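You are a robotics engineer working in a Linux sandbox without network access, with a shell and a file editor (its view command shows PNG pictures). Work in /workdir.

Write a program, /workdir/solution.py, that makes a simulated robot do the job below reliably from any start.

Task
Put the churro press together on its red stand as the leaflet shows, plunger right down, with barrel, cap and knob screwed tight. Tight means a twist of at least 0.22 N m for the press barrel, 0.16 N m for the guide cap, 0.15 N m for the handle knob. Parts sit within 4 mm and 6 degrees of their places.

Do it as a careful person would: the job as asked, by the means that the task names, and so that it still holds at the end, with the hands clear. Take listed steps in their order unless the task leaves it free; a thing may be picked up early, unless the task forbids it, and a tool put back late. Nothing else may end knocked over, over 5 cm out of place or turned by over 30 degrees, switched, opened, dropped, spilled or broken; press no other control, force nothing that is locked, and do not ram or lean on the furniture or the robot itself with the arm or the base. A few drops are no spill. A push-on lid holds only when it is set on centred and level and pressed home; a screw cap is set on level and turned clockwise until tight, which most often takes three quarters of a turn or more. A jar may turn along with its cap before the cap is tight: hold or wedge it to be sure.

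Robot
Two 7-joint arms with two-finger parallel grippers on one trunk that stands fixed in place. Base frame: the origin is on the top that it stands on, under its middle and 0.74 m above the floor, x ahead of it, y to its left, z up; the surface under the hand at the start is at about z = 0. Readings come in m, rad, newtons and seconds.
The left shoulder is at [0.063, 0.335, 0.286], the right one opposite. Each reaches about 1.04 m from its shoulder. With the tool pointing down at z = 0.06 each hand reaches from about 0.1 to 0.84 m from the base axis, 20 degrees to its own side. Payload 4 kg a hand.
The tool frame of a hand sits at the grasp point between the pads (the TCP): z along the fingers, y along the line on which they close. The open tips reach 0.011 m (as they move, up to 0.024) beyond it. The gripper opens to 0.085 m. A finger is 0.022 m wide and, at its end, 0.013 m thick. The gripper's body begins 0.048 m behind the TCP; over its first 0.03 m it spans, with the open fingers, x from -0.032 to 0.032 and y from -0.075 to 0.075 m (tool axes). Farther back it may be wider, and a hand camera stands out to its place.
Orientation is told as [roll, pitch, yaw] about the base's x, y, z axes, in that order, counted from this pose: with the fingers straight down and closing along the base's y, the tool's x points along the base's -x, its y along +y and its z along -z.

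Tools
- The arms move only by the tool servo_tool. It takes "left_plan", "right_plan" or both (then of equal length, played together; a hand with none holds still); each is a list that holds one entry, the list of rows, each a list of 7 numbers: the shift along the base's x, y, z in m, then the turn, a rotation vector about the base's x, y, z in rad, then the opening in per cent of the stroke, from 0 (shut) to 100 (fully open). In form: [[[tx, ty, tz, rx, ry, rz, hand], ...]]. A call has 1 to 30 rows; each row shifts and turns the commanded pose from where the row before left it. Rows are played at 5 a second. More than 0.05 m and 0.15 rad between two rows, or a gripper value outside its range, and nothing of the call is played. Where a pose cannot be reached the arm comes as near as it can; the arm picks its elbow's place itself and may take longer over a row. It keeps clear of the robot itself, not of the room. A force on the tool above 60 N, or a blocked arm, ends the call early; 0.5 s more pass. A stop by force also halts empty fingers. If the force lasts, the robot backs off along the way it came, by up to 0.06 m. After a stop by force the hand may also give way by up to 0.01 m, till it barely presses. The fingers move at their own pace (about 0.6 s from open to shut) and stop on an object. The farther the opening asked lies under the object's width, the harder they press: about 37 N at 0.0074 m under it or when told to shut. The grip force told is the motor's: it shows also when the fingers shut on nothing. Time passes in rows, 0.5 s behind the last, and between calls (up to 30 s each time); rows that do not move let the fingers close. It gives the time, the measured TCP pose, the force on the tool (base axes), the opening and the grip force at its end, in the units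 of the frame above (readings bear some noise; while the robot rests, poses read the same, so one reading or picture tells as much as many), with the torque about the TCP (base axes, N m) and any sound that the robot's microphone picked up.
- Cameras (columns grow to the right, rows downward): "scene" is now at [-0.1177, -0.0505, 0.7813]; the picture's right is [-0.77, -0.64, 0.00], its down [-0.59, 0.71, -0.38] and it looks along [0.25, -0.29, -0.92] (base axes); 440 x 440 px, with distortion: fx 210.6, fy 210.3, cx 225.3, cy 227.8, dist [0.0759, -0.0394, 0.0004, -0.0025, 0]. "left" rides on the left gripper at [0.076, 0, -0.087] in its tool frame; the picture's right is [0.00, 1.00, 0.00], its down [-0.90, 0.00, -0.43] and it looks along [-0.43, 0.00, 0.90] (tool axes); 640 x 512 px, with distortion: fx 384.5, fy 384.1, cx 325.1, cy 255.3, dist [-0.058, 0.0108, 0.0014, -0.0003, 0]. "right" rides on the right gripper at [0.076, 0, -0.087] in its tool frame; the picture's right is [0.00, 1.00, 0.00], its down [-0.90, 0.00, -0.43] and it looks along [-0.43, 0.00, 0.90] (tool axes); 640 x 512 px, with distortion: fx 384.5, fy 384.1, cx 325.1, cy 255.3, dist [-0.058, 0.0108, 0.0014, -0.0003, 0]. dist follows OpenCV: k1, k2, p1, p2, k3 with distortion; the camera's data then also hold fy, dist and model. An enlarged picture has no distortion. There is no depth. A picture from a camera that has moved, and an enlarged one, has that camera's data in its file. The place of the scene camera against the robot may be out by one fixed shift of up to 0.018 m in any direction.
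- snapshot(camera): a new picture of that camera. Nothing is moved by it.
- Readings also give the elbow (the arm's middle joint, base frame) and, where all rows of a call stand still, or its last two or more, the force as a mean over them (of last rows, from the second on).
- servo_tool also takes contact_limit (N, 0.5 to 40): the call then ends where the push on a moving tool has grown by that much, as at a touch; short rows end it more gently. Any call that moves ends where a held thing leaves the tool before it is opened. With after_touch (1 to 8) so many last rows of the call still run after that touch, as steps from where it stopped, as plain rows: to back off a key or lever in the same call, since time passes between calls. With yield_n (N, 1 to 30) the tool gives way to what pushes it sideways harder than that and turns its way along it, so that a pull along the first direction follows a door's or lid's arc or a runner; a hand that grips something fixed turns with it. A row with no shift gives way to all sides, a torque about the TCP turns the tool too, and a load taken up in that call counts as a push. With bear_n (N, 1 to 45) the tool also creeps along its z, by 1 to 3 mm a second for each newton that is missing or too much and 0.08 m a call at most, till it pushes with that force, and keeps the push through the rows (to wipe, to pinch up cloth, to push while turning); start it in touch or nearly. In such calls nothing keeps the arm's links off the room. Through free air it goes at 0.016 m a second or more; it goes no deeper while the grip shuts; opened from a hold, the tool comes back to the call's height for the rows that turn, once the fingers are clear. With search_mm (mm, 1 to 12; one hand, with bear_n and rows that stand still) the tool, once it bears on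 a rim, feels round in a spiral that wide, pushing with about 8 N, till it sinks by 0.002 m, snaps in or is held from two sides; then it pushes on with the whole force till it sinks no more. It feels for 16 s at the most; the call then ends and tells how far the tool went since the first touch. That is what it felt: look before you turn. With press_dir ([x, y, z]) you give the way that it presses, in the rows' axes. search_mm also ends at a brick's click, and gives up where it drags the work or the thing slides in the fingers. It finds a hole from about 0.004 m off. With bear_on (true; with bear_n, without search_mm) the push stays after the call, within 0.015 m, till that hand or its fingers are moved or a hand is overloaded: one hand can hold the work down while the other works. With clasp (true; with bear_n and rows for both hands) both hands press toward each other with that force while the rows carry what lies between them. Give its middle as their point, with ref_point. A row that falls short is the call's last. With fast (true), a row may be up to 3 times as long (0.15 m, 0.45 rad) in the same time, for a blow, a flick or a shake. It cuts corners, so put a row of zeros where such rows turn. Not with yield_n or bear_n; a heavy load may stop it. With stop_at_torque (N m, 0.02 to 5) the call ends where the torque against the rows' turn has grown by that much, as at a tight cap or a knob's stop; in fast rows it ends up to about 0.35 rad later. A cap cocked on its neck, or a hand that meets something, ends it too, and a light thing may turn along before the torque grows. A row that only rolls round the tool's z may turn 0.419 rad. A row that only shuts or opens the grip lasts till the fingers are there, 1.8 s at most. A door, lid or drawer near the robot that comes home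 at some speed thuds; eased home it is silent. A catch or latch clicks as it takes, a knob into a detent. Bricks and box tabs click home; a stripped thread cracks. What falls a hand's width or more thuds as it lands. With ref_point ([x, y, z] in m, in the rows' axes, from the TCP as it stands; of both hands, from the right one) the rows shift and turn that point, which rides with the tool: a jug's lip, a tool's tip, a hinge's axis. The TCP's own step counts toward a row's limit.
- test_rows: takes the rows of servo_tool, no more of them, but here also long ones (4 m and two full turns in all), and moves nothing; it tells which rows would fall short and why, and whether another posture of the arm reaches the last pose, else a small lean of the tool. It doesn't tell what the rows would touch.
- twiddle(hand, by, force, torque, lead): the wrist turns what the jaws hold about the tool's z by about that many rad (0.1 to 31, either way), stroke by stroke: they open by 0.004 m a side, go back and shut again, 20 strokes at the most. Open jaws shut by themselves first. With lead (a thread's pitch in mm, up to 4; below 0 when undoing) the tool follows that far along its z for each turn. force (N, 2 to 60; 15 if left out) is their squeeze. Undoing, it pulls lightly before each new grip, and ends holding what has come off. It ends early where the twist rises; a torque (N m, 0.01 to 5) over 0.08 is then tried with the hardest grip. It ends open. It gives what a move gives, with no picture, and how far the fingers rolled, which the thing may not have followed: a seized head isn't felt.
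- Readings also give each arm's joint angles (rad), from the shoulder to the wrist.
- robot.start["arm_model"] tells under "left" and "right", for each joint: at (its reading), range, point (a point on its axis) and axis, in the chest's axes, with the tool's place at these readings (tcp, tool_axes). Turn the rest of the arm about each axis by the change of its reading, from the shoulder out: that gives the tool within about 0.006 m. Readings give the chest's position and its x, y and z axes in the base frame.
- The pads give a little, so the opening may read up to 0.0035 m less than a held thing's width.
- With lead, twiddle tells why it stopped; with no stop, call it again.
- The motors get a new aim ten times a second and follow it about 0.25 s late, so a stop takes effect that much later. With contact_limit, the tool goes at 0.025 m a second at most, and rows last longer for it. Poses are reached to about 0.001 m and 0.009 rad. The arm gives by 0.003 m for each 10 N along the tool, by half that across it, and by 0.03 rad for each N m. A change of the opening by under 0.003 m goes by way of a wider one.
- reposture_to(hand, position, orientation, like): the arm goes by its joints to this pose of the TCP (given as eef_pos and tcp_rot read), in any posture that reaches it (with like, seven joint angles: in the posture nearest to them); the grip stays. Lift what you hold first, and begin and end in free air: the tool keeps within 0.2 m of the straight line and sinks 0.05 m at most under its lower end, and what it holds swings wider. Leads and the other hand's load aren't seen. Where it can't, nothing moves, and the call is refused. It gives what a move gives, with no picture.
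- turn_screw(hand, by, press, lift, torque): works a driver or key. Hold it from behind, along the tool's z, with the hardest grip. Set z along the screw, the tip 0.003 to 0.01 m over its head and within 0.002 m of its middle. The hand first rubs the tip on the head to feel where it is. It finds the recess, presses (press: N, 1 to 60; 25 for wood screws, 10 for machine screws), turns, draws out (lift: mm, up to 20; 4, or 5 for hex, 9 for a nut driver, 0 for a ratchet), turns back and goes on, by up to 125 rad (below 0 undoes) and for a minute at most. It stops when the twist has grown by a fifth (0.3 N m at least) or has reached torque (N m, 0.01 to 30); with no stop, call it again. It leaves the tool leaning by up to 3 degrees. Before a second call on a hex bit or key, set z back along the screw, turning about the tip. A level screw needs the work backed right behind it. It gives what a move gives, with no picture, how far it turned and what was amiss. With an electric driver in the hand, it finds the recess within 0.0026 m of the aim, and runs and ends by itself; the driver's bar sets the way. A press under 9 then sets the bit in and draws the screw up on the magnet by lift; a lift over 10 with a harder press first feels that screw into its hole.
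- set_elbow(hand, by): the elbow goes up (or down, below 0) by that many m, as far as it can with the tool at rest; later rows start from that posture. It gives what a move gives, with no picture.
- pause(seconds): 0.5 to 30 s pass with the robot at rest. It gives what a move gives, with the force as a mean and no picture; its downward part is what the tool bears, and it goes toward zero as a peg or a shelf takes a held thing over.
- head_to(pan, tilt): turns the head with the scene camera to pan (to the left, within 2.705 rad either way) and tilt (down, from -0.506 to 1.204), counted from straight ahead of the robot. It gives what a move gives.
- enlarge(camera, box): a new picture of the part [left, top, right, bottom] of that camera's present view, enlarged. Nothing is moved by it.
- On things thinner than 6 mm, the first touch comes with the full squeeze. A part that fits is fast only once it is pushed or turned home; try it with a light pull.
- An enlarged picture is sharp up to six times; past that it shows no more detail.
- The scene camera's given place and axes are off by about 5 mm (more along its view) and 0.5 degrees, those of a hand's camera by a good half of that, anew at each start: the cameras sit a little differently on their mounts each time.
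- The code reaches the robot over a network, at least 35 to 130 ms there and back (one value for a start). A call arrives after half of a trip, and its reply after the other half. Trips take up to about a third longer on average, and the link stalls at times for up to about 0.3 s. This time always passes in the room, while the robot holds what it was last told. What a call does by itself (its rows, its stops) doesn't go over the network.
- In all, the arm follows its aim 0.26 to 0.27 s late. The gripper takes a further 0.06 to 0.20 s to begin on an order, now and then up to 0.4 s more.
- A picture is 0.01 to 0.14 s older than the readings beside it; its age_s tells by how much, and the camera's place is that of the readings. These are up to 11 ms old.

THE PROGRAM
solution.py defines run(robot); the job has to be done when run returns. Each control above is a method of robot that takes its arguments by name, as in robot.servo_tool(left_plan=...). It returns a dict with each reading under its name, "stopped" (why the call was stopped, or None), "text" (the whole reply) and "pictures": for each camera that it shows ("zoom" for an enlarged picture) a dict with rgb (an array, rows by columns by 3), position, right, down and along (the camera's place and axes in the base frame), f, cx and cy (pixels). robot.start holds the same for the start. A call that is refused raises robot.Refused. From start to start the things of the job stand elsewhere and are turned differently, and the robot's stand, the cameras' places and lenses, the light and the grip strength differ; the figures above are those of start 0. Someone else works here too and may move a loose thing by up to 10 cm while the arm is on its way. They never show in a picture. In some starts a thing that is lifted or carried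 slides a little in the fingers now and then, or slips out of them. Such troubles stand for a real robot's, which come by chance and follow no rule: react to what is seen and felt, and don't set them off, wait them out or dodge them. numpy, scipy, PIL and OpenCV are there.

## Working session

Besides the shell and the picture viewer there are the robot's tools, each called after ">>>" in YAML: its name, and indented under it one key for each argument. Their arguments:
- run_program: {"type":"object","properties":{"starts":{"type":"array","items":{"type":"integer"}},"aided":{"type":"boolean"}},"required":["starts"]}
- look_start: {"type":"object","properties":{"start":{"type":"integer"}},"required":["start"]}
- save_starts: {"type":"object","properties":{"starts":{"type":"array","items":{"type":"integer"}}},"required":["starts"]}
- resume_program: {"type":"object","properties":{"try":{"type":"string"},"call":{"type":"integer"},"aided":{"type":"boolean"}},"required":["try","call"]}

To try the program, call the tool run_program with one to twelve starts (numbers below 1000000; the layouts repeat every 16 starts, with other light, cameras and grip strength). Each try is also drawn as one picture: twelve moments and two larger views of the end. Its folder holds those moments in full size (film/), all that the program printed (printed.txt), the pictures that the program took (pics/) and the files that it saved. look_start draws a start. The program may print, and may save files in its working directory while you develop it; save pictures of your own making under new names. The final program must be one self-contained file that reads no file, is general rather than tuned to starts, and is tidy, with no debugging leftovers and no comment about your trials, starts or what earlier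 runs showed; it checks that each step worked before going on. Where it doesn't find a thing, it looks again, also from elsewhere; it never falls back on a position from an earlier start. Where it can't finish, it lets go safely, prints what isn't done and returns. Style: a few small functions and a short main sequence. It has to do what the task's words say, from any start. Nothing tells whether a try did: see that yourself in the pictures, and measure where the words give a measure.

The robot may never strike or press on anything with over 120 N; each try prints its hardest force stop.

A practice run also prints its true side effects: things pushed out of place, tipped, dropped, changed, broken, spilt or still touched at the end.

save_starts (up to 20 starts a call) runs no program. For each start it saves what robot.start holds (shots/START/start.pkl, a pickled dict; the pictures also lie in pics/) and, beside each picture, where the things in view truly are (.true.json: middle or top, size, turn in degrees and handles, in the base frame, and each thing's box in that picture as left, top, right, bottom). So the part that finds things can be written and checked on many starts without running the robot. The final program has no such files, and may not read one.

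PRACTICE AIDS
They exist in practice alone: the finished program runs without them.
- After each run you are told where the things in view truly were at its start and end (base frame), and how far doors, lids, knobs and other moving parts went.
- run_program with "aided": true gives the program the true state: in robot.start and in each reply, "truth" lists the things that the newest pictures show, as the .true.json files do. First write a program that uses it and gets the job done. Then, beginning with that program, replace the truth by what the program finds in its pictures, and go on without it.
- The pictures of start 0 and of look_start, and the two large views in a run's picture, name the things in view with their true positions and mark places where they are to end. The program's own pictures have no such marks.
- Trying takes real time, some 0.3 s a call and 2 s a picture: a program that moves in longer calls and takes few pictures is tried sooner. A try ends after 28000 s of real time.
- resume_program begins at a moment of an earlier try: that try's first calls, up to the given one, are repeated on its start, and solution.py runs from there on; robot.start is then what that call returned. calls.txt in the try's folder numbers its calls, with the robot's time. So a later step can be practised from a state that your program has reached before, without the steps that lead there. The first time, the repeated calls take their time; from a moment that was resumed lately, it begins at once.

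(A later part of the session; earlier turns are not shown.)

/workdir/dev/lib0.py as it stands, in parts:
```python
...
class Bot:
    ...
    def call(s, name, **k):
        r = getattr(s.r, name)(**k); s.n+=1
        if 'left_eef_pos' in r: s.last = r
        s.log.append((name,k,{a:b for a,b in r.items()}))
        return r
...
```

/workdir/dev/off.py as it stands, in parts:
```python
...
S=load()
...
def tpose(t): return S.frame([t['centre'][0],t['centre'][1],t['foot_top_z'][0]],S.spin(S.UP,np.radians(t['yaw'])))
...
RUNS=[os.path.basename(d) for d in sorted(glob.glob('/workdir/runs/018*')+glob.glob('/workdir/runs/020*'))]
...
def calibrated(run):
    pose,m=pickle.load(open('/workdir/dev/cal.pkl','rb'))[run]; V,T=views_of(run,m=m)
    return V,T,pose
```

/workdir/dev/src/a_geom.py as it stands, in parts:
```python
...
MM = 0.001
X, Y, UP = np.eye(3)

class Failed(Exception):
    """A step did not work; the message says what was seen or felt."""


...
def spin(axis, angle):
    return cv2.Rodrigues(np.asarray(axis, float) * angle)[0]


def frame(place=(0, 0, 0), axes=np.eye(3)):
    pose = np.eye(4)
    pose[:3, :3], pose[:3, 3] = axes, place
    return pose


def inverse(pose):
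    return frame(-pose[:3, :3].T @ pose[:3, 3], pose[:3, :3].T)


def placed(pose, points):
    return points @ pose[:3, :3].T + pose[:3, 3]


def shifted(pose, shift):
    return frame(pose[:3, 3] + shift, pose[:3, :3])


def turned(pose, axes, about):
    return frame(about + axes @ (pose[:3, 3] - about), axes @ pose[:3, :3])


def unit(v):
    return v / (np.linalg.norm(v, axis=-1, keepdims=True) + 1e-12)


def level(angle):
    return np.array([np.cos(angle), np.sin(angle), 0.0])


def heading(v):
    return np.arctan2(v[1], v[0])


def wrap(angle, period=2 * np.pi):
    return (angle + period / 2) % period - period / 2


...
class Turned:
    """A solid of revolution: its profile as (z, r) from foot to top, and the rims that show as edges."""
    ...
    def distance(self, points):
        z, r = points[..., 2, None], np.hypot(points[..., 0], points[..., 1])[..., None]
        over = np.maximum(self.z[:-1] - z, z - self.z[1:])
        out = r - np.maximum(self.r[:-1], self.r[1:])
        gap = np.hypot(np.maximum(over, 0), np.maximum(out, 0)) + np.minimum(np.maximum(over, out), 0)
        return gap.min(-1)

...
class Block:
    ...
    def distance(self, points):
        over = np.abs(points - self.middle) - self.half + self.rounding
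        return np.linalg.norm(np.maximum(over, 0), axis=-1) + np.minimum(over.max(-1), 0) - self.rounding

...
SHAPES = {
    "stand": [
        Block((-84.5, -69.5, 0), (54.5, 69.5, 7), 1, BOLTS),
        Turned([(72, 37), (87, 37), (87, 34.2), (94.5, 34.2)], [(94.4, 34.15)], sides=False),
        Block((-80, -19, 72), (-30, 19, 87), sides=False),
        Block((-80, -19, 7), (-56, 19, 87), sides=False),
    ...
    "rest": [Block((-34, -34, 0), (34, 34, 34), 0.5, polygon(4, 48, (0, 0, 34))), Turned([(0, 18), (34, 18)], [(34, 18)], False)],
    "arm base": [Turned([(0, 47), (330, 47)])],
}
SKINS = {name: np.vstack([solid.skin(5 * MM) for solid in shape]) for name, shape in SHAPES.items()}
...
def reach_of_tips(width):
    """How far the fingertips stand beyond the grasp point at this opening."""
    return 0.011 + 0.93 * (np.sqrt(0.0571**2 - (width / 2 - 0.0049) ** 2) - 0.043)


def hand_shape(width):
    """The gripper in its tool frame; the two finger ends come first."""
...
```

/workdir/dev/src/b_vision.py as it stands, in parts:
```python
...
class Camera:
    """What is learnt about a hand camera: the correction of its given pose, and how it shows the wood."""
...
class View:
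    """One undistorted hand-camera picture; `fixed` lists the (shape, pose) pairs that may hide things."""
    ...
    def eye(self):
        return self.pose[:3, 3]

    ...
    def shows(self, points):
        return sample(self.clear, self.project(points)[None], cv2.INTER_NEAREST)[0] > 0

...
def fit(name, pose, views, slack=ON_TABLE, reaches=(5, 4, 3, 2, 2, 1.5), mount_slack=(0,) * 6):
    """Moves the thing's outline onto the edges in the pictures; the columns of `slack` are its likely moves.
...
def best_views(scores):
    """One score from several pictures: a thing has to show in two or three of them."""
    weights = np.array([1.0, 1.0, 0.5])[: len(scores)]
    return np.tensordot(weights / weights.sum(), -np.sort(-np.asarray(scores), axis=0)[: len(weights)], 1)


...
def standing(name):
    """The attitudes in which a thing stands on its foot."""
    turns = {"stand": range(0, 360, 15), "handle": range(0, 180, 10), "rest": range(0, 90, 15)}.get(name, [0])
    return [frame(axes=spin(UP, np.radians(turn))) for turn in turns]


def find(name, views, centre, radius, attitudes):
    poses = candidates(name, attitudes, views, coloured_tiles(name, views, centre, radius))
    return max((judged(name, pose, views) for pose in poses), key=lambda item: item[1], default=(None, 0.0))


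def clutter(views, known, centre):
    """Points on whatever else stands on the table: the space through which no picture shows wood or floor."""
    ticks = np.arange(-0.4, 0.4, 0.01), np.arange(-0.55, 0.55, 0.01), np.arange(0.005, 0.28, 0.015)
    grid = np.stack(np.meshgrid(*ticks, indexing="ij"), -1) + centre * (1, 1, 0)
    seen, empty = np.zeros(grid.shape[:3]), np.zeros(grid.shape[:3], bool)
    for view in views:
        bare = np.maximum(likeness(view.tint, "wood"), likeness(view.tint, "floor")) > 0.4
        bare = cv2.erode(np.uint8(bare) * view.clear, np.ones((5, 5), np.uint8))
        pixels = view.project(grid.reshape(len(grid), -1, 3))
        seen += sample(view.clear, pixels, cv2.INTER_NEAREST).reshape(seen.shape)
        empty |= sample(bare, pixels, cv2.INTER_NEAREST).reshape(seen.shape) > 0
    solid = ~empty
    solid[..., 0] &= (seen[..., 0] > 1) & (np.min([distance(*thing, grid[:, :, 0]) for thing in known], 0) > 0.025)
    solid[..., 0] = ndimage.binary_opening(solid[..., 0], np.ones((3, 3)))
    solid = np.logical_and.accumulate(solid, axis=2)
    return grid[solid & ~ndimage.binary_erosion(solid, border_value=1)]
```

View /tmp/m.png

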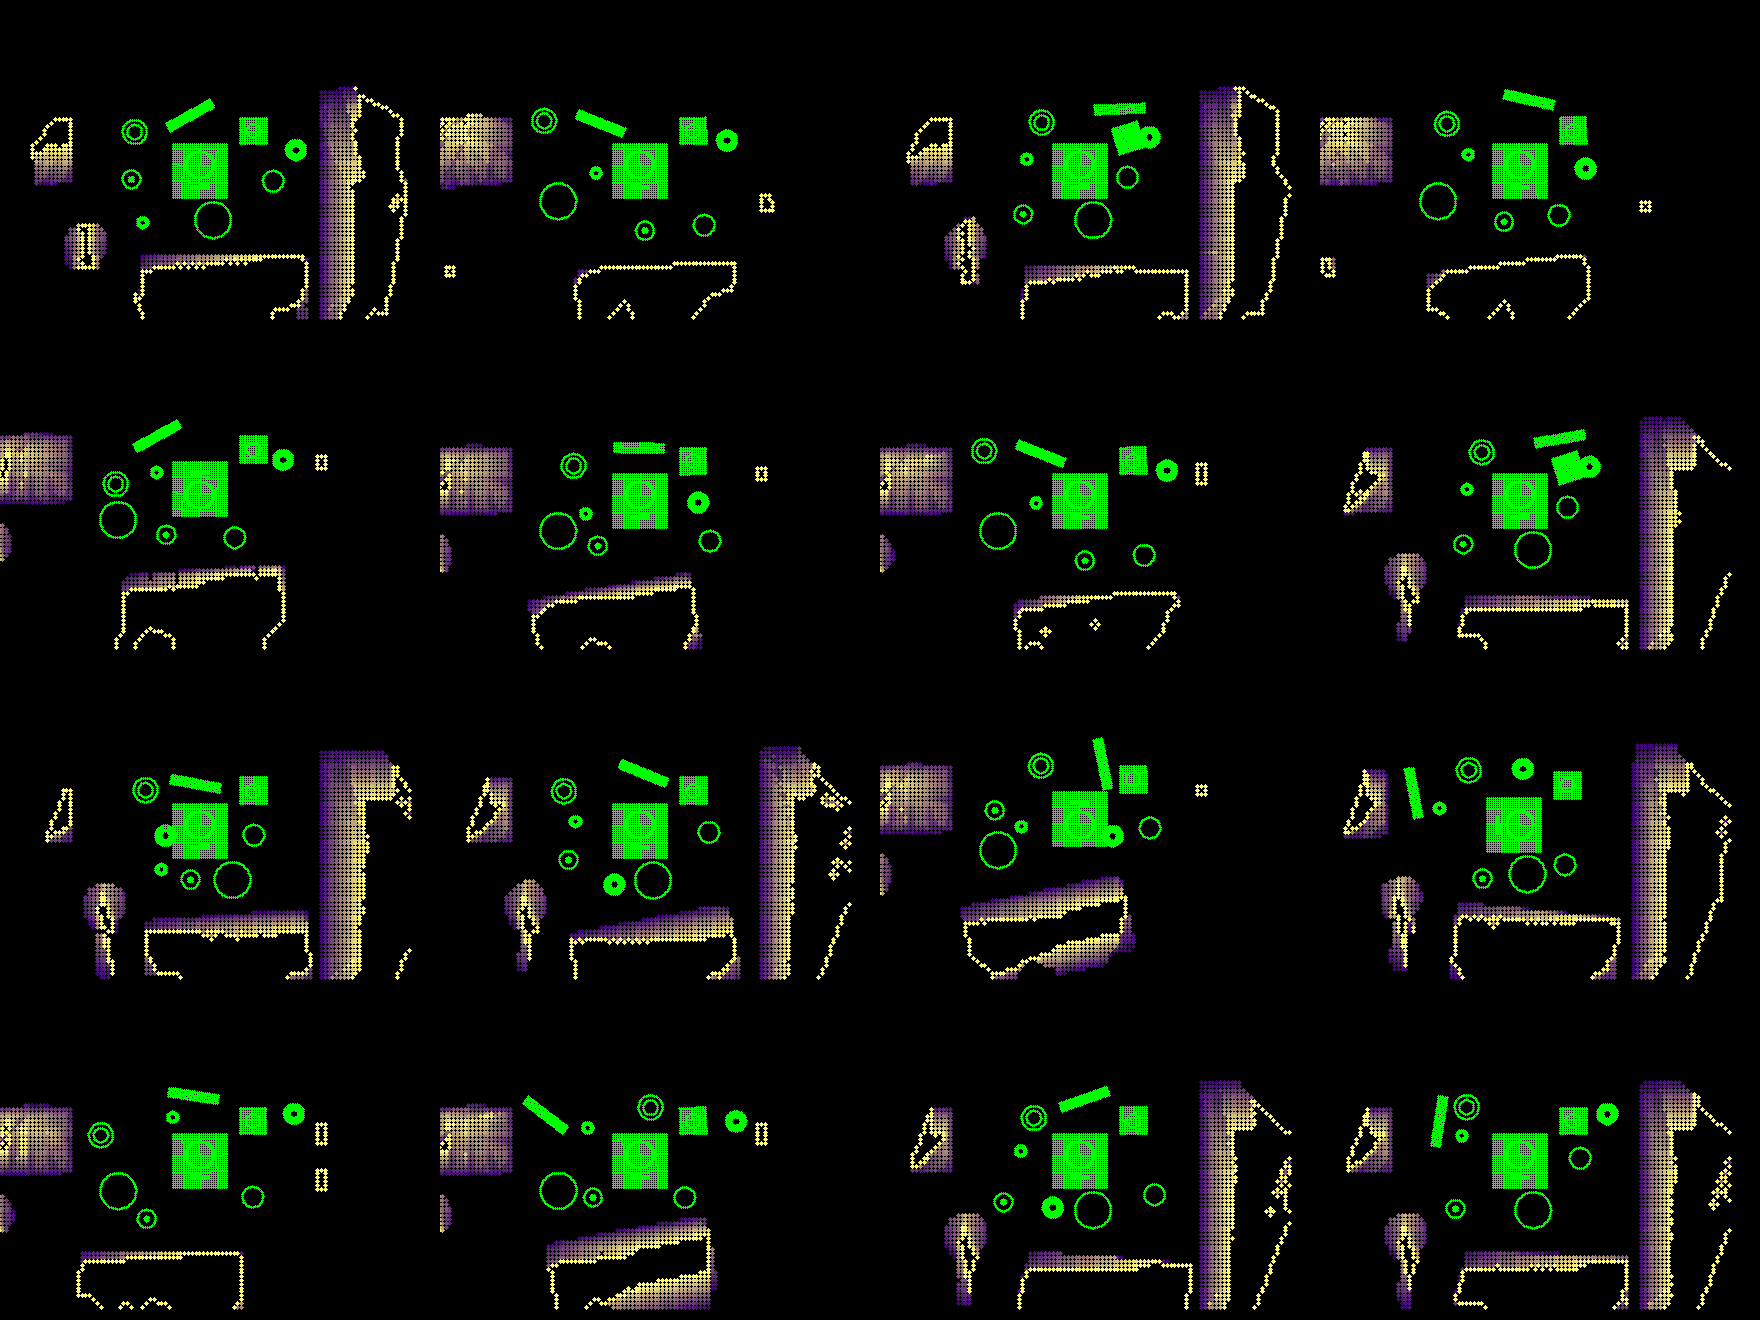

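```bash
cd /workdir; python3 - <<'E'
p='/workdir/dev/src/a_geom.py'; s=open(p).read()
s=s.replace('"arm base": [Turned([(0, 47), (330, 47)])]','"arm base": [Turned([(0, 47), (450, 47)])]')
s=s.replace('''class Failed(Exception):
    """A step did not work; the message says what was seen or felt."""
''','''class Failed(Exception):
    """A step did not work; the message says what was seen or felt."""
''')
s=s.replace('''def frame(place''','''def turn_between(start, goal):
    return Rotation.from_matrix(goal[:3, :3] @ start[:3, :3].T).as_rotvec()


def frame(place''')
open(p,'w').write(s)
p='/workdir/dev/src/b_vision.py'; s=open(p).read()
s=s.replace('{"stand": range(0, 360, 15)','{"stand": range(0, 90, 15)')
open(p,'w').write(s)
E
cat > dev/src/c_arm.py <<'E'

# ---------------------------------------------------------------- arms

STROKE = 0.085
FLIP = np.diag([-1.0, 1.0, -1.0])


def pointing(direction, lean=0.0):
    """Tool axes with the fingers down, the camera toward `direction` and the wrist leaning that way."""
    return spin(UP, direction) @ spin(Y, lean) @ np.diag([1.0, -1.0, -1.0])


class Arm:
    """One arm: its readings, its kinematics and its moves. Both arms share one dict of readings."""

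    def __init__(self, robot, side, readings):
        self.robot, self.side, self.readings = robot, side, readings
        self.camera, self.opening = Camera(), STROKE
        model, chain, joints = readings["arm_model"][side], np.eye(4), []
        chest = frame(readings["chest position"], np.array(readings["chest axes"]).T)
        for angle, point, axis in zip(model["at"], np.array(model["point"]), unit(np.array(model["axis"]))):
            joints.append((placed(chest @ chain, point), (chest @ chain)[:3, :3] @ axis))
            chain = chain @ turned(np.eye(4), spin(axis, -angle), point)
        self.upright = chest @ chain @ frame(model["tcp"], np.array(model["tool_axes"]).T)
        self.shoulder = np.append(joints[0][0][:2], joints[1][0][2])
        self.links = np.diff([joints[i][0][2] for i in (1, 3, 5)] + [self.upright[2, 3]])
        self.signs = np.sign([axis.sum() for _, axis in joints])
        self.limits = np.array(model["range"]).T

    @property
    def pose(self):
        axes = Rotation.from_euler("xyz", self.readings[f"{self.side}_tcp_rot"]).as_matrix() @ FLIP
        return frame(self.readings[f"{self.side}_eef_pos"], axes)

    @property
    def width(self):
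        return self.readings[f"{self.side}_width"]

    def bearing(self, point):
        return heading(point - self.shoulder)

    def posture(self, pose, margin=0.06):
        """The joint angles for this pose with the elbow on top, or None where it is out of reach."""
        upper, fore, hand = self.links
        wrist = pose[:3, 3] - hand * pose[:3, 2] - self.shoulder
        span = np.linalg.norm(wrist)
        if not upper - fore < span < upper + fore:
            return None
        elbow = np.arccos((span**2 - upper**2 - fore**2) / (2 * upper * fore))
        lift = np.arccos(wrist[2] / span) - np.arccos((upper**2 + span**2 - fore**2) / (2 * upper * span))
        rest = (spin(UP, heading(wrist)) @ spin(Y, lift + elbow)).T @ pose[:3, :3] @ self.upright[:3, :3].T
        roll, bend, twist = heading(rest[:, 2]), np.arccos(np.clip(rest[2, 2], -1, 1)), np.arctan2(rest[2, 1], -rest[2, 0])
        if abs(roll) > np.pi / 2:
            roll, bend, twist = roll + np.pi, -bend, twist + np.pi
        angles = wrap(np.array([heading(wrist), lift, 0, elbow, roll, bend, twist]) * self.signs)
        return angles if ((angles > self.limits[0] + margin) & (angles < self.limits[1] - margin)).all() else None

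    def path(self, start, goal, shares):
        """Poses on the way from start to goal, swinging round the arm's own base."""
        ends = []
        for pose in (start, goal):
            out, bearing = pose[:3, 3] - self.shoulder, self.bearing(pose[:3, 3])
            ends.append((np.array([bearing, np.hypot(*out[:2]), out[2]]), spin(UP, -bearing) @ pose[:3, :3]))
        (a, axes), (b, last_axes) = ends
        turn, poses = turn_between(axes, last_axes), []
        for share in shares:
            bearing, out, rise = a + (b - a) * share
            place = self.shoulder + out * level(bearing) + rise * UP
            poses.append(frame(place, spin(UP, bearing) @ spin(turn, share) @ axes))
        return poses

    def call(self, tool, **arguments):
        reply = getattr(self.robot, tool)(**arguments)
        self.readings.update(reply)
        return reply

    def play(self, steps, **options):
        """Plays steps of shift and turn; returns why they were stopped, or None."""
        rows = [[*map(float, step), float(100 * self.opening / STROKE)] for step in steps]
        for first in range(0, len(rows), 30):
            stopped = self.call("servo_tool", **{f"{self.side}_plan": [rows[first : first + 30]]}, **options)["stopped"]
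            if stopped:
                return stopped
        return None

    def steps_to(self, goal, shares):
        poses = self.path(self.pose, goal, shares)
        return np.array([np.r_[b[:3, 3] - a[:3, 3], turn_between(a, b)] for a, b in zip(poses, poses[1:])])

    def move(self, goal, pace=(0.045, 0.14), **options):
        """A smooth move through free air; `pace` is the longest shift and turn of a row."""
        for _ in range(3):
            steps = np.linalg.norm(self.steps_to(goal, np.linspace(0, 1, 21)).reshape(-1, 2, 3), axis=-1)
            count = int(np.ceil((steps.max(0) / pace).max() * 20 * np.pi / 2 + 1e-6))
            steps = self.steps_to(goal, (1 - np.cos(np.linspace(0, np.pi, count + 1))) / 2)
            stopped = self.play(steps, **options)
            if stopped:
                raise Failed(f"a move was stopped: {stopped}")
            if np.linalg.norm(goal[:3, 3] - self.pose[:3, 3]) < 0.004 and np.linalg.norm(turn_between(self.pose, goal)) < 0.03:
                return
        raise Failed(f"the {self.side} hand does not reach {goal[:3, 3].round(3)}")

    def centre(self, goal, point=np.zeros(3)):
        """Small shifts till a point that rides with the tool is where the goal puts it."""
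        for _ in range(4):
            error = placed(goal, point) - placed(self.pose, point)
            if np.linalg.norm(error * (1, 1, 0.3)) < 0.35 * MM:
                return
            self.play([np.r_[0.65 * error, 0, 0, 0]])

    def feel(self, shift, force, step=1.5 * MM):
        """A slow straight move that ends at a touch; returns whether it touched."""
        count = int(np.ceil(np.linalg.norm(shift) / step + 1e-6))
        return bool(self.play([np.r_[shift / count, 0, 0, 0]] * count, contact_limit=force))

    def grip(self, opening):
        self.opening = min(opening, STROKE)
        self.play(np.zeros((3, 6)))

    def load(self):
        """The upward force on the tool at rest."""
        return self.call("pause", seconds=1.0)[f"{self.side}_ft_force"][2]

    def swing(self, goal):
        """Goes to a pose high in free air by the joints, which also sets the elbow back on top."""
        angles = self.posture(goal)
        if angles is None:
            raise Failed(f"the {self.side} hand does not reach {goal[:3, 3].round(3)}")
        turn = Rotation.from_matrix(goal[:3, :3] @ FLIP).as_euler("xyz")
        try:
            self.call("reposture_to", hand=self.side, position=goal[:3, 3].tolist(), orientation=turn.tolist(), like=angles.tolist())
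        except self.robot.Refused:
            self.move(goal)

    def look(self, fixed=()):
        self.play(np.zeros((1, 6)))
        picture = self.call("snapshot", camera=self.side)["pictures"][self.side]
        return View(picture, self.pose, self.width, self.camera, fixed)
E
cat > dev/src/d_bench.py <<'E'

# ---------------------------------------------------------------- the bench

HIGH = 0.40  # the hand is over everything at this height
SURE = 0.27  # the least score at which a thing counts as seen
LOOSE = ("nozzle", "barrel", "plunger", "cap", "handle", "knob", "rest")


class Bench:
    """The two arms and what is known of the table: the loose things, the press so far and other clutter."""

    def __init__(self, robot):
        readings = dict(robot.start)
        arms = [Arm(robot, side, readings) for side in ("left", "right")]
        self.hand, self.helper = arms if readings["pictures"]["scene"]["along"][1] > 0 else arms[::-1]
        self.loose, self.press, self.clutter = {}, {}, np.zeros((0, 3))
        self.held = None  # (name, pose in the tool's frame)

    @property
    def stand(self):
        return self.press["stand"]

    def on_axis(self, height):
        return self.stand[:3, 3] + height * UP

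    def look(self):
        return self.hand.look([(SHAPES[name], pose) for name, pose in self.press.items()])

    def things(self):
        bases = [("arm base", frame(arm.shoulder * (1, 1, 0))) for arm in (self.hand, self.helper)]
        return [*self.loose.items(), *self.press.items(), *bases]

    def points(self, without=None):
        return np.vstack([placed(pose, SKINS[name]) for name, pose in self.things() if name != without])

    def lookout(self, bearing, out):
        return frame(self.hand.shoulder * (1, 1, 0) + out * level(bearing) + HIGH * UP, pointing(bearing))

    def rise(self, arm):
        arm.move(shifted(arm.pose, max(HIGH - arm.pose[2, 3], 0) * UP))

    def travel(self, goal):
        """Up, across and down, with the way across as low as keeps clear of everything."""
        hand, points = self.hand, np.vstack([self.points(), self.clutter])
        pace = (0.025, 0.1) if self.held else (0.045, 0.14)
        start, routes = hand.pose, []
        for height in max(start[2, 3], goal[2, 3]) + np.arange(0, 0.31, 0.02):
            ends = [shifted(pose, (height - pose[2, 3]) * UP) for pose in (start, goal)]
            gaps = [clearance(pose, hand.width, points, self.held) for pose in hand.path(*ends, np.linspace(0, 1, 17))]
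            routes.append((min(*gaps, 0.02) - 0.02 * height, ends))
            if min(gaps) > 0.02:
                break
        for pose in (*max(routes, key=lambda route: route[0])[1], goal):
            if np.abs(pose - hand.pose).max() > 0.01 or pose is goal:
                hand.move(pose, pace)


def clearance(tool, width, points, held=None):
    """The least gap between the hand, with what it holds, and the points or the table."""
    points = points[np.linalg.norm(points - placed(tool, 0.08 * -UP), axis=1) < 0.3]
    shape = hand_shape(width)
    gaps = [placed(tool, np.vstack([block.corners for block in shape[2:-1]]))[:, 2].min()]
    if len(points):
        gaps.append(distance(shape, tool, points).min())
    if held and len(points):
        gaps.append(distance(SHAPES[held[0]], tool @ held[1], points).min())
    if held:
        gaps.append(placed(tool @ held[1], SKINS[held[0]])[:, 2].min())
    return min(gaps)


def sweep(bench, out):
    """Pictures of the table all round the working arm."""
    hand, views = bench.hand, []
    bearings = np.radians([110, 74, 38, 2, -34, -70]) * np.sign(hand.shoulder[1])
    bench.rise(hand)
    hand.opening = STROKE
    hand.swing(bench.lookout(bearings[0], out))
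    for bearing in bearings:
        hand.move(bench.lookout(bearing, out))
        views.append(bench.look())
    return views


def measure_stand(bench, views):
    """Finds the stand, then measures it and the camera's mount together in close pictures."""
    hand, mount_slack = bench.hand, [3 * MM] * 3 + [0.006] * 3
    plate, sure = find("stand", views, hand.shoulder + 0.1 * X, 0.5, standing("stand"))
    if sure < SURE:
        return False
    tries = []
    for quarter in range(4):
        pose = turned(plate, spin(UP, quarter * np.pi / 2), placed(plate, SHAPES["stand"][0].middle))
        hand.camera.mount = np.eye(4)
        pose, support = fit("stand", pose, views, reaches=(12, 5, 4, 3, 2), mount_slack=mount_slack)
        tries.append((best_views(support), pose, hand.camera.mount))
    _, pose, hand.camera.mount = max(tries, key=lambda item: item[0])
    bearing = hand.bearing(pose[:3, 3])
    hand.move(frame(pose[:3, 3] + HIGH * UP, pointing(bearing + 1.4)))
    for turn in (1.4, 0, -1.4):
        hand.move(frame(pose[:3, 3] + 0.23 * UP, pointing(bearing + turn)))
        views.append(hand.look())
    pose, support = fit("stand", pose, views, reaches=(16, 5, 4, 3, 2, 2, 1.5), mount_slack=mount_slack)
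    if support[-3:].min() > 0.4:
        bench.press["stand"] = pose
    return bool(bench.press)


def survey(bench):
    """Parks the other arm, then finds the stand, the loose things and the clutter round them."""
    for out, swap in ((0.36, False), (0.46, False), (0.36, True)):
        if swap:
            bench.hand, bench.helper = bench.helper, bench.hand
        bench.rise(bench.helper)
        bench.helper.move(frame(bench.helper.shoulder * (1, 1, 0) + (0.36, 0, HIGH), bench.helper.pose[:3, :3]))
        views = sweep(bench, out)
        if measure_stand(bench, views):
            break
    else:
        raise Failed("the stand was not found")
    for name in LOOSE:
        pose, sure = find(name, views[:-3], bench.stand[:3, 3], 0.4, standing(name))
        if sure > SURE:
            bench.loose[name] = pose
    bench.clutter = clutter(views, [(SHAPES[name], pose) for name, pose in bench.things()], bench.stand[:3, 3])


def update(bench, views):
    """Follows the loose things in new pictures; returns the names of those that were seen."""
    seen = set()
    for name, pose in bench.loose.items():
        if max(view.shows(placed(pose, SKINS[name])).mean() for view in views) < 0.5:
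            continue
        found, sure = judged(name, pose, views)
        if sure < SURE:
            found, sure = find(name, views, pose[:3, 3], 0.14, standing(name))
        if sure > SURE:
            bench.loose[name] = found
            seen.add(name)
    return seen


def locate(bench, name):
    """Makes sure where a part is now: from over its last place, then from all round."""
    hand = bench.hand
    hand.opening = STROKE
    if name in bench.loose:
        place = bench.loose[name][:3, 3]
        out = np.clip(np.linalg.norm((place - hand.shoulder)[:2]) + 0.08, 0.28, 0.5)
        bench.rise(hand)
        hand.swing(bench.lookout(hand.bearing(place), out))
        if name in update(bench, [bench.look()]):
            return
    for out in (0.36, 0.46):
        bench.loose.pop(name, None)
        views = sweep(bench, out)
        update(bench, views)
        pose, sure = find(name, views, bench.stand[:3, 3], 0.5, standing(name))
        if sure > SURE:
            bench.loose[name] = pose
            return
    raise Failed(f"the {name} is nowhere to be seen")
E
cat > dev/src/e_job.py <<'E'

# ---------------------------------------------------------------- picking up


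@dataclass
class Part:
    """A part's sizes in m; its heights on the press are those of its foot over the table."""

    name: str
    width: float  # between the fingers
    grip: float  # the fingertips stay this far over its foot
    entry: float  # below this height it may touch the press
    rest: float  # it is let go at this height
    home: float  # it belongs at this height
    twist: float = 0.0  # it is tightened with this many N m
    pitch: float = 0.0


NOZZLE = Part("nozzle", 0.0454, 0.037, 0.096, 0.059, 0.057)
BARREL = Part("barrel", 0.054, 0.080, 0.106, 0.095, 0.090, 0.35, 0.002)
PLUNGER = Part("plunger", 0.012, 0.109, 0.205, 0.106, 0.106)
CAP = Part("cap", 0.038, 0.0145, 0.271, 0.202, 0.197, 0.26, 0.002)
HANDLE = Part("handle", 0.022, 0.003, 0.271, 0.244, 0.244)
KNOB = Part("knob", 0.0296, 0.010, 0.271, 0.269, 0.263, 0.24, 0.001)
PLAY = 0.018  # the open fingers are this much wider than the part
HOVER = 0.07 * UP


def grasp_pose(part, foot, direction, lean=0.0):
    """The tool's pose that has an upright part's axis between the pads, and the tips as low as they may go."""
    axes, aside = pointing(direction, lean), 9 * MM * np.sin(lean)
    height = part.grip + 6 * MM * np.cos(lean) + (11 * MM - aside) * np.sin(lean)
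    return frame(foot + height * UP - axes @ (aside, 0, reach_of_tips(part.width) - 6 * MM), axes)


def over_press(bench, hold, height, direction):
    """The tool's pose that has the held part upright on the press's axis, with the camera toward `direction`."""
    tool = inverse(hold)
    return frame(bench.on_axis(height), spin(UP, direction - heading(tool[:3, 0] - tool[:3, 2] * 1e-3))) @ tool


def choose_grasp(bench, part):
    """The grasp with the most room round it, of those in which the arm can also set the part on the press."""
    hand, pose = bench.hand, bench.loose[part.name]
    foot, bearing = pose[:3, 3], hand.bearing(pose[:3, 3])
    turns = np.radians(np.arange(-90, 91, 15))
    if part is HANDLE:
        turns = wrap(heading(pose[:3, 0]) - bearing + np.array([0, np.pi]))
    points, options = bench.points(part.name), []
    for lean, turn in itertools.product(np.radians([0, 8, 16, 22, 28, 34, 40, 46]), turns):
        grasp = grasp_pose(part, foot, bearing + turn, lean)
        setting = over_press(bench, inverse(grasp) @ pose, part.rest - 0.005, hand.bearing(bench.on_axis(0)))
        angles = hand.posture(grasp)
        if angles is None or abs(angles[6]) > 2.0 or hand.posture(setting) is None:
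            continue
        poses = [shifted(grasp, share * HOVER) for share in (0, 0.5, 1)]
        room, soft = (min(clearance(p, part.width + PLAY, near) for p in poses) for near in (points, bench.clutter))
        if room > 0.001:
            options.append((min(room, 0.015) + 0.4 * np.clip(soft, -0.01, 0.015) - 0.008 * lean - 0.002 * turn**2, grasp))
    if not options:
        raise Failed(f"there is no room to grip the {part.name}")
    return max(options, key=lambda option: option[0])[1]


def check_grip(bench, part):
    if abs(bench.hand.width - part.width + 0.001) > 0.004:
        bench.held = None
        raise Failed(f"the fingers are {bench.hand.width / MM:.0f} mm apart, so the {part.name} is not held properly")


def measure_hold(bench, part):
    """Measures how the part sits in the fingers now."""
    check_grip(bench, part)
    view = bench.look()
    axes, pose = view.tool[:3, :3], view.tool @ bench.held[1]
    swing = np.cross(axes.T, pose[:3, 3] - view.tool[:3, 3]).T
    slack = np.block([[axes, swing], [np.zeros((3, 3)), axes]]) * (0.002, 0.0005, 0.002, 0.01, 0.05, 0.01)
    fits = [fit(part.name, pose, [view], slack, reaches) for reaches in ((5, 4, 3, 2, 2), (36, 12, 6, 5, 4, 3, 2, 2))]
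    pose, support = max(fits, key=lambda item: item[1][0])
    if support[0] > SURE:
        bench.held = part.name, inverse(view.tool) @ pose


def pick(bench, part):
    hand, name = bench.hand, part.name
    locate(bench, name)
    grasp = choose_grasp(bench, part)
    hand.opening = part.width + PLAY
    bench.travel(shifted(grasp, HOVER))
    pose, sure = judged(name, bench.loose[name], [bench.look()])
    if sure < SURE:
        raise Failed(f"the {name} is no longer where it was seen")
    grasp, bench.loose[name] = pose @ inverse(bench.loose[name]) @ grasp, pose
    hand.move(shifted(grasp, HOVER * 0.9))
    if hand.feel(grasp[:3, 3] - hand.pose[:3, 3], 4, 5 * MM):
        raise Failed(f"the hand touched something on its way down to the {name}")
    hand.centre(grasp)
    hand.grip(0)
    hold = inverse(hand.pose) @ pose
    bench.held = name, shifted(hold, -Y * placed(hold, part.grip * UP)[1])
    measure_hold(bench, part)
    del bench.loose[name]


# ---------------------------------------------------------------- setting on


def foot_height(bench):
    return (bench.hand.pose @ bench.held[1])[2, 3]


def lower(bench, part, height):
    """Lowers the held part till it touches; returns whether it is down at this height."""
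    bench.hand.feel((height - 0.002 - foot_height(bench)) * UP, 4)
    check_grip(bench, part)
    return foot_height(bench) < height + min(2.5 * MM, (part.entry - height) * 0.6)


def feel_for_hole(bench):
    bench.hand.play(np.zeros((3, 6)), bear_n=6, search_mm=4, press_dir=[0, 0, -1])
    bench.hand.play([np.r_[1.5 * MM * UP, 0, 0, 0]])


def turn_onto_square(bench, turn):
    """Turns the handle under a light push, so that it sinks on the square when the two line up."""
    hand = bench.hand
    pivot = (hand.pose @ bench.held[1])[:3, 3] - hand.pose[:3, 3]
    hand.play([np.r_[0, 0, 0, turn / 30 * UP]] * 30, bear_n=4, press_dir=[0, 0, -1], ref_point=pivot.tolist())
    hand.play([np.r_[1.5 * MM * UP, 0, 0, 0]])


def caught(bench):
    """Whether the knob has taken the thread: lifted a little, it then carries the plunger and the handle."""
    hand = bench.hand
    hand.play([np.r_[2 * MM * UP, 0, 0, 0]] * 2)
    load = hand.load()
    lower(bench, KNOB, KNOB.rest)
    return load


def set_on(bench, part):
    """Carries the held part over the press and lowers it into its place by touch."""
    hand = bench.hand
    direction = hand.bearing(bench.on_axis(0)) + (0.8 if part is HANDLE else 0)
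    for _ in range(3):
        bench.travel(over_press(bench, bench.held[1], part.entry + 0.025, direction))
        measure_hold(bench, part)
        goal = over_press(bench, bench.held[1], part.entry + 0.005, direction)
        hand.move(goal, (0.01, 0.05))
        hand.centre(goal, bench.held[1][:3, 3])
        for attempt in range(4):
            if lower(bench, part, part.rest):
                return
            if part is HANDLE and attempt % 2 == 0 and foot_height(bench) < part.entry - 0.005:
                turn_onto_square(bench, 1.6 if attempt else -1.6)
            elif attempt < 3:
                feel_for_hole(bench)
    raise Failed(f"the {part.name} stops {(foot_height(bench) - part.rest) / MM:.0f} mm too high")


def clear_of_post(bench):
    """Turns the seated handle away from where the other hand is going to block it."""
    hand = bench.hand
    now, bearing = heading((hand.pose @ bench.held[1])[:3, 0]), hand.bearing(bench.on_axis(0))
    wanted = bearing + wrap(heading(bench.stand[:3, 0]) - 0.6 - bearing, np.pi)
    turn = wrap(wanted - heading(hand.pose[:3, 0]))
    hand.play([np.r_[MM * UP, 0, 0, 0]])
    hand.move(turned(hand.pose, spin(UP, turn), bench.on_axis(0)), (0.01, 0.08))
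    lower(bench, HANDLE, HANDLE.rest)


def let_go(bench, part):
    hand = bench.hand
    pose = hand.pose @ bench.held[1]
    hand.grip(part.width + PLAY)
    bench.held = None
    hand.move(shifted(hand.pose, HOVER), (0.02, 0.1))
    return pose


def seen_in_place(bench, part, height, direction):
    """Measures a part on the press from where the hand is, and raises Failed if it does not sit at this height."""
    bench.press.pop(part.name, None)
    pose = frame(bench.on_axis(height), spin(UP, direction))
    slack = np.diag([0.0005, 0.0005, 0.003, 0.02, 0.02, 0.1])
    pose, support = fit(part.name, pose, [bench.look()], slack, (8, 6, 4, 3, 2, 2))
    bench.press[part.name] = pose
    return pose, support


# ---------------------------------------------------------------- screwing


def screw(bench, part):
    """Turns a part down stroke by stroke till the twist rises."""
    hand, bearing, rolled = bench.hand, bench.hand.bearing(bench.on_axis(0)), 0.0
    needed = 2 * np.pi * (part.rest - part.home) / part.pitch
    hand.opening = part.width + 0.012
    hand.move(shifted(grasp_pose(part, bench.on_axis(part.rest), bearing + 1.3), HOVER))
    while rolled < needed + 16:
        height = max(part.rest - part.pitch * rolled / (2 * np.pi), part.home)
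        grasp = grasp_pose(part, bench.on_axis(height), bearing + 1.3)
        hand.move(grasp, (0.02, 0.35), fast=True)
        hand.centre(grasp)
        reply = hand.call("twiddle", hand=hand.side, by=2.6, force=22, torque=part.twist, lead=part.pitch / MM)
        rolled += reply["fingers rolled"]
        if reply["stopped"]:
            break
    hand.grip(part.width + PLAY)
    hand.move(shifted(hand.pose, HOVER))
    if "torque asked" not in (reply["stopped"] or ""):
        raise Failed(f"the {part.name} did not come tight in {rolled:.0f} rad ({reply['stopped']})")
    return rolled


def block_handle(bench):
    """Sets the other hand's shut fingers in the way of the handle, where the leaflet has it end."""
    helper = bench.helper
    end = bench.stand[:3, 1] * np.sign(bench.stand[:3, 1] @ (helper.shoulder - bench.on_axis(0)))
    ahead = np.cross(end, UP)
    along = unit(-0.82 * end - 0.57 * ahead - 0.17 * UP)
    across = unit(np.cross(along, UP))
    tip = bench.on_axis(HANDLE.home + 0.01) + 0.0445 * end + 0.021 * ahead
    post = frame(tip - reach_of_tips(0) * along, np.c_[np.cross(across, along), across, along])
    helper.grip(0)
    helper.swing(shifted(post, -0.22 * along))
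    helper.move(shifted(post, -0.04 * along))
    if helper.feel(post[:3, 3] - helper.pose[:3, 3], 5, 4 * MM):
        raise Failed("the other hand met something on its way to the handle")
    helper.centre(post)
    return shifted(post, -0.22 * along)


# ---------------------------------------------------------------- the job


def put_in(bench, part):
    for attempt in range(4):
        try:
            pick(bench, part)
            set_on(bench, part)
            break
        except Failed as trouble:
            print(f"{part.name}: {trouble}")
            if attempt == 3 or bench.held and abs(bench.hand.width - part.width) < 0.005:
                raise
            bench.held = None
            bench.hand.grip(part.width + PLAY)
    if part is HANDLE:
        clear_of_post(bench)
    if part is KNOB:
        caught(bench)
    pose = let_go(bench, part)
    seen_in_place(bench, part, part.rest if part.twist else part.home, heading(pose[:3, 0]))


def tighten(bench, part):
    away = block_handle(bench) if part is KNOB else None
    screw(bench, part)
    if away is not None:
        bench.helper.move(away)
    seen_in_place(bench, part, part.home, 0)


def run(robot):
    bench = Bench(robot)
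    try:
        survey(bench)
        for part in (NOZZLE, BARREL, PLUNGER, CAP, HANDLE, KNOB):
            put_in(bench, part)
            if part.twist:
                tighten(bench, part)
        seen_in_place(bench, HANDLE, HANDLE.home, heading(bench.stand[:3, 1]))
        bench.rise(bench.hand)
    except (Failed, robot.Refused) as trouble:
        print("not done:", trouble)
E
cat > dev/src/z_dev.py <<'E'


# ---- development only
import pickle as _pk, time as _tm, traceback as _tb
_LOG, _NOTES = [], []
_NAMES={'star nozzle':'nozzle','press barrel':'barrel','plunger':'plunger','guide cap':'cap','cross handle':'handle','handle knob':'knob','nozzle rest':'rest'}
class _Rec:
    def __init__(s, robot): s.r=robot; s.start=robot.start; s.Refused=robot.Refused; s.last=robot.start
    def __getattr__(s, name):
        def f(**k):
            try: r=getattr(s.r,name)(**k)
            except s.r.Refused as e: _note('REFUSED',name,str(e)[:200]); raise
            _LOG.append((name,k,dict(r))); s.last=r
            extra=[l[:170] for l in r['text'].split('\n') if not l.startswith(('left_','right_','chest','head','time_s','right joints','left joints','truth','stops so','fingers rolled','strokes','stopped:')) and name!='snapshot']
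            if extra or name=='twiddle' or 'contact_limit' in k or 'bear_n' in k:
                h='left' if 'left_plan' in k else 'right'
                _note('   .',name,{a:b for a,b in k.items() if a in('contact_limit','bear_n','search_mm')},r.get('fingers rolled',''),np.round(np.array(r[h+'_eef_pos'])*1e3,1),'F',r[h+'_ft_force'],'w',r[h+'_width'],r['stopped'] if name=='twiddle' else '',[e.replace('the force on the tool changed by as much as was asked','TOUCH').split('; the commanded')[0] for e in extra])
            return r
        return f
def _note(*a):
    _NOTES.append(f"{len(_LOG):4d} {_R[0].last.get('time_s',0):6.1f} "+' '.join(str(x) for x in a))
def _truth(name):
    for n,k,r in _LOG[::-1]:
        if n=='snapshot':
            for t in r.get('truth',[]):
                if _NAMES.get(t['name'])==name: return {a:b for a,b in t.items() if a in('centre','foot_top_z','yaw','tilt','tipped','lean','leans')}
            return None
def _p(pose): return f"{np.round(pose[:3,3]*1e3,1)} ax {np.round(np.degrees(pose[:2,2]),1)} yaw {np.degrees(heading(pose[:3,0])):.0f}"
def _wrap(name, after):
    f=globals()[name]
    def g(*a,**k):
        r=f(*a,**k); after(r,*a,**k); return r
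    globals()[name]=g
_R=[None]; _B=[None]; _FITS=[]
def _fitlog(r,name,pose,views,*a,**k): _FITS.append(r[1].round(2)[-3:].tolist())
_wrap('fit',_fitlog)
_wrap('survey',lambda r,b:(_note('stand',_p(b.stand),'mount',np.round(b.hand.camera.mount[:3,3]*1e3,1),'found',list(b.loose),'cpu',round(_tm.process_time())),_LOG.append(('mount',{},{'mount':b.hand.camera.mount,'stand':b.stand}))))
_wrap('find',lambda r,name,*a:_note('find',name,round(r[1],2),_p(r[0]) if r[0] is not None else None))
_wrap('choose_grasp',lambda r,b,p:_note('== grasp',p.name,_p(b.loose[p.name]),'lean',round(np.degrees(np.arccos(min(1,-r[2,2])))),'turn',round(np.degrees(wrap(heading(r[:3,0])-b.hand.bearing(b.loose[p.name][:3,3])))),'room',round(1e3*clearance(r,p.width+PLAY,b.points(p.name))),round(1e3*clearance(r,p.width+PLAY,b.clutter))))
_mh=measure_hold
def measure_hold(b,p):
    before=b.held[1]; _mh(b,p); d=b.held[1]
    _LOG.append(('hold',{},{'name':p.name,'before':before,'after':d,'press':dict(b.press)}))
    g=(p.grip+0.008)*UP
    _note('hold',p.name,'moved',np.round((placed(d,g)-placed(before,g))*1e3,1),np.round(np.degrees(turn_between(before,d)),1),'sup',_FITS[-2:],'w',b.hand.width,_p(b.hand.pose@d),_truth(p.name))
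_wrap('lower',lambda r,b,p,h:_note('lower',p.name,r,_p(b.hand.pose@b.held[1]),'off',np.round(((b.hand.pose@b.held[1])[:2,3]-b.stand[:2,3])*1e3,1)))
_wrap('seen_in_place',lambda r,b,p,*a:(_note('placed',p.name,_p(b.press[p.name]),_FITS[-1],_truth(p.name)),_LOG.append(('placed',{},{'name':p.name,'press':dict(b.press)}))))
_wrap('screw',lambda r,b,p:_note('screwed',p.name,r))
_wrap('caught',lambda r,b:_note('caught',r))
_jd=judged
def judged(name,pose,views):
    r=_jd(name,pose,views)
    if len(views)==1 and views[0].tool[2,3]<0.3: _note('close',name,round(r[1],2),_FITS[-1],'moved',np.round((r[0]-pose)[:2,3]*1e3,1),_p(r[0]),_truth(name))
    return r
_run=run
def run(robot):
    global print
    _R[0]=_Rec(robot); import builtins
    def print(*a): _note('PRINT',*a); builtins.print(*[str(x)[:160] for x in a])
    np.set_printoptions(suppress=True)
    try: _run(_R[0])
    except Exception: print(_tb.format_exc()[-150:]); _note(_tb.format_exc())
    _note('end cpu',round(_tm.process_time()))
    open('notes.txt','w').write('\n'.join(_NOTES)+'\n'); _pk.dump(_LOG,open('log.pkl','wb'))
E
cat > dev/build.sh <<'E'
#!/bin/bash
cd /workdir/dev/src
if [ "$1" = final ]; then cat [a-y]_*.py > /workdir/solution.py; else cat [a-z]_*.py > /workdir/solution.py; fi
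python3 -m py_compile /workdir/solution.py && wc -l /workdir/solution.py; rm -rf /workdir/__pycache__
E
chmod +x dev/build.sh; dev/build.sh
cat > /tmp/t9.py <<'E'
import sys; sys.path.insert(0,'/workdir/dev')
from off import *
class R: pass
R.start=pickle.load(open(sorted(glob.glob('/workdir/shots/*/start.pkl'))[0],'rb'))
b=S.Bench(R); print(b.hand.side,b.hand.shoulder,b.hand.links,b.hand.signs,b.hand.posture(b.hand.pose),R.start['right_joint angles'])
seen=set()
for run in RUNS:
    n=int(run[9:])%16
    if n in seen: continue
    seen.add(n)
    V,T,st=calibrated(run); b.press={'stand':st}; b.loose={k:tpose(T[k]) for k in S.LOOSE}
    b.clutter=S.clutter(V,[(S.SHAPES[k],p) for k,p in b.things()],st[:3,3]); line=f'{n:2d}'; t=time.time()
    for p in (S.NOZZLE,S.BARREL,S.PLUNGER,S.CAP,S.HANDLE,S.KNOB):
        try:
            r=S.choose_grasp(b,p); f=b.loose[p.name][:3,3]
            line+=f" | {p.name[:3]} r{np.linalg.norm((f-b.hand.shoulder)[:2])*1e3:3.0f} l{np.degrees(np.arccos(min(1,-r[2,2]))):2.0f} t{np.degrees(S.wrap(S.heading(r[:3,0])-b.hand.bearing(f))):3.0f} c{1e3*S.clearance(r,p.width+S.PLAY,b.points(p.name)):2.0f},{min(99,1e3*S.clearance(r,p.width+S.PLAY,b.clutter)):2.0f}"
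        except S.Failed as e: line+=f' | {e}'
        del b.loose[p.name]; b.press[p.name]=S.frame(b.on_axis(p.home))
    print(line,round(time.time()-t,1))
E
python3 /tmp/t9.py
```

```text
1153 /workdir/solution.py
right [ 0.0599 -0.3298  0.2858] [0.42075081 0.31438219 0.3095    ] [ 1.  1. -1.  1. -1.  1. -1.] [-1.25265587e+00  9.68514063e-02  0.00000000e+00  1.64682143e+00
  5.75517302e-05  1.39794631e+00 -1.88893268e+00] [-0.976, 0.093, 0.314, 1.656, -0.028, 1.398, -1.848]
 0 | noz r256 l16 t 30 c60,14 | bar r135 l22 t  0 c70,90 | plu r262 l 0 t  0 c103,47 | cap r294 l 0 t  0 c53,53 | han r262 l 0 t-38 c18,41 | kno r347 l 0 t 60 c48,-2 14.2
 1 | noz r381 l 0 t 30 c17,67 | bar r399 l 0 t  0 c52,78 | plu r152 l28 t 45 c30,16 | cap r257 l 0 t  0 c39,53 | han r144 l28 t-25 c34,34 | kno r307 l 0 t  0 c24,48 15.6
 2 | noz r292 l16 t 15 c37,13 | bar r195 l 8 t  0 c72,67 | plu r238 l 0 t  0 c108,72 | cap r310 l 0 t  0 c46,53 | han r285 l 0 t-70 c22,41 | kno r181 l16 t-30 c46,20 16.1
 5 | noz r478 l 0 t  0 c30,77 | bar r394 l 0 t  0 c98,24 | plu r245 l 0 t  0 c67,21 | cap r216 l 8 t  0 c41,15 | han r237 l34 t101 c32,32 | kno r130 l40 t 75 c14,36 12.9
 6 | noz r267 l28 t-45 c14,22 | bar r150 l16 t  0 c42,99 | plu r180 l 8 t  0 c91,22 | cap r292 l 0 t  0 c52,53 | han r304 l 0 t-71 c 7,41 | kno r235 l 8 t  0 c37,47 16.6
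12 | noz r403 l 0 t  0 c20,77 | bar r325 l 0 t  0 c78,31 | plu r186 l 8 t  0 c52,26 | cap r208 l16 t  0 c50,51 | han r365 l 0 t-61 c41,41 | kno r151 l22 t  0 c18,44 14.7
 3 | noz r467 l 0 t  0 c19, 4 | bar r315 l 0 t-15 c81,14 | plu r137 l16 t  0 c53,34 | cap r 96 l34 t  0 c36,45 | han r247 l 8 t-36 c39,40 | kno r166 l34 t 75 c16,39 11.5
 4 | noz r381 l 0 t-30 c23,77 | bar r406 l 0 t  0 c120,53 | plu r115 l22 t  0 c51,35 | cap r180 l16 t  0 c51,51 | han r313 l 0 t-47 c14,41 | kno r 92 l34 t 30 c18,39 11.0
 7 | noz r208 l16 t  0 c15,74 | bar r136 l22 t  0 c56,99 | plu r105 l22 t  0 c41,43 | cap r328 l 0 t  0 c26,53 | han r270 l34 t 59 c17,32 | kno r183 l16 t  0 c16,18 12.8
 8 | noz r 97 l34 t  0 c24,33 | bar r198 l 8 t  0 c60,89 | plu r225 l 0 t  0 c103,60 | cap r331 l 0 t  0 c53,53 | han r285 l 0 t 61 c25,41 | kno r254 l 8 t  0 c47,47 12.9
 9 | noz r309 l 0 t  0 c25,45 | bar r409 l 0 t  0 c68,63 | plu r107 l22 t  0 c44,79 | cap r252 l 8 t  0 c42,52 | han r361 l 8 t 64 c11,40 | kno r 92 l34 t 15 c24,39 11.8
10 | noz r278 l16 t  0 c40,74 | bar r108 l28 t  0 c54,63 | plu r113 l22 t-30 c41,20 | cap r316 l 0 t  0 c53,53 | han r366 l 0 t-45 c27,-1 | kno r287 l 0 t  0 c48,48 12.5
11 | noz r512 l 0 t 75 c29,21 | bar r359 l 0 t  0 c98,79 | plu r106 l28 t 45 c29,17 | cap r156 l28 t-45 c47,28 | han r324 l 0 t-56 c25,41 | kno r247 l 8 t 15 c20,47 10.9
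13 | noz r510 l 8 t 90 c36,16 | bar r339 l 0 t-30 c91,16 | plu r 97 l28 t  0 c36,47 | cap r334 l 0 t  0 c34,53 | han r204 l16 t 48 c38,16 | kno r188 l16 t  0 c33,46 11.9
14 | noz r101 l34 t 30 c15,32 | bar r172 l16 t  0 c96,46 | plu r232 l 0 t  0 c129,28 | cap r288 l 0 t  0 c35,53 | han r295 l 0 t-77 c35,41 | kno r244 l 8 t  0 c47,47 15.3
15 | noz r325 l16 t  0 c18,37 | bar r190 l 8 t  0 c56,99 | plu r200 l 8 t  0 c111,22 | cap r323 l 0 t  0 c20,53 | han r340 l 0 t-53 c16,41 | kno r270 l 0 t  0 c48,48 17.4
```

```bash
cd /workdir; python3 - <<'E'
import pickle,glob,numpy as np
for f in sorted(glob.glob('shots/*/start.pkl'))[:8]:
    s=pickle.load(open(f,'rb')); m=s['arm_model']['right']; print(f,m['point'][0],s['arm_model']['left']['point'][0],s['chest position'],s['left_eef_pos'],s['right_eef_pos'],s['right_tcp_rot'])
p='/workdir/dev/src/a_geom.py'; s=open(p).read()
s=s.replace('Turned([(0, 47), (450, 47)])','Turned([(0, 52), (450, 52)])'); open(p,'w').write(s)
p='/workdir/dev/src/b_vision.py'; s=open(p).read()
s=s.replace("    solid = ~empty\n","    solid = ~empty & (seen > 0)\n"); open(p,'w').write(s)
E
cat > dev/notes.sh <<'E'
#!/bin/bash
# notes.sh RUNGLOB [grep pattern]
for d in /workdir/runs/$1*; do echo "##### $(basename $d)"; grep -E "${2:-.}" $d/notes.txt | grep -vE "${3:-NOTHING}" | cut -c1-${4:-230}; done
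E
chmod +x dev/notes.sh; dev/build.sh
```

```text
shots/0/start.pkl [0.06, -0.33, -0.1283] [0.06, 0.33, -0.1283] [-0.0001, 0.0002, 0.2858] [0.5433, -0.0148, 0.3236] [0.1695, -0.6626, 0.341] [0.0, 0.0, 0.0]
shots/1/start.pkl [0.06, -0.33, -0.1283] [0.06, 0.33, -0.1283] [-0.0001, -0.0, 0.2857] [0.37, -0.0672, 0.3879] [0.4146, -0.4704, 0.3633] [0.0, 0.0, 0.0]
shots/10/start.pkl [0.06, -0.33, -0.1283] [0.06, 0.33, -0.1283] [0.0, -0.0001, 0.2858] [0.4529, -0.0806, 0.3419] [0.4505, -0.4935, 0.2829] [0.0, 0.0, 0.0]
shots/11/start.pkl [0.06, -0.33, -0.1283] [0.06, 0.33, -0.1283] [-0.0002, -0.0001, 0.2859] [0.5411, -0.0486, 0.293] [0.4134, -0.6289, 0.2896] [0.0, 0.0, 0.0]
shots/12/start.pkl [0.06, -0.33, -0.1283] [0.06, 0.33, -0.1283] [-0.0002, -0.0, 0.2858] [0.4566, -0.0529, 0.388] [0.3534, -0.5463, 0.3618] [0.0, 0.0, 0.0]
shots/13/start.pkl [0.06, -0.33, -0.1283] [0.06, 0.33, -0.1283] [0.0002, -0.0001, 0.2858] [0.4544, -0.0701, 0.388] [0.0619, -0.6762, 0.3451] [0.0, 0.0, 0.0]
shots/14/start.pkl [0.06, -0.33, -0.1283] [0.06, 0.33, -0.1283] [0.0, -0.0001, 0.2857] [0.4573, -0.0476, 0.3879] [0.4617, -0.5153, 0.3453] [-0.002, -0.002, 0.0]
shots/15/start.pkl [0.06, -0.33, -0.1283] [0.06, 0.33, -0.1283] [0.0, 0.0002, 0.2861] [0.3695, -0.0712, 0.3426] [0.4603, -0.4774, 0.3328] [0.0, 0.0, 0.0]
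1153 /workdir/solution.py
```

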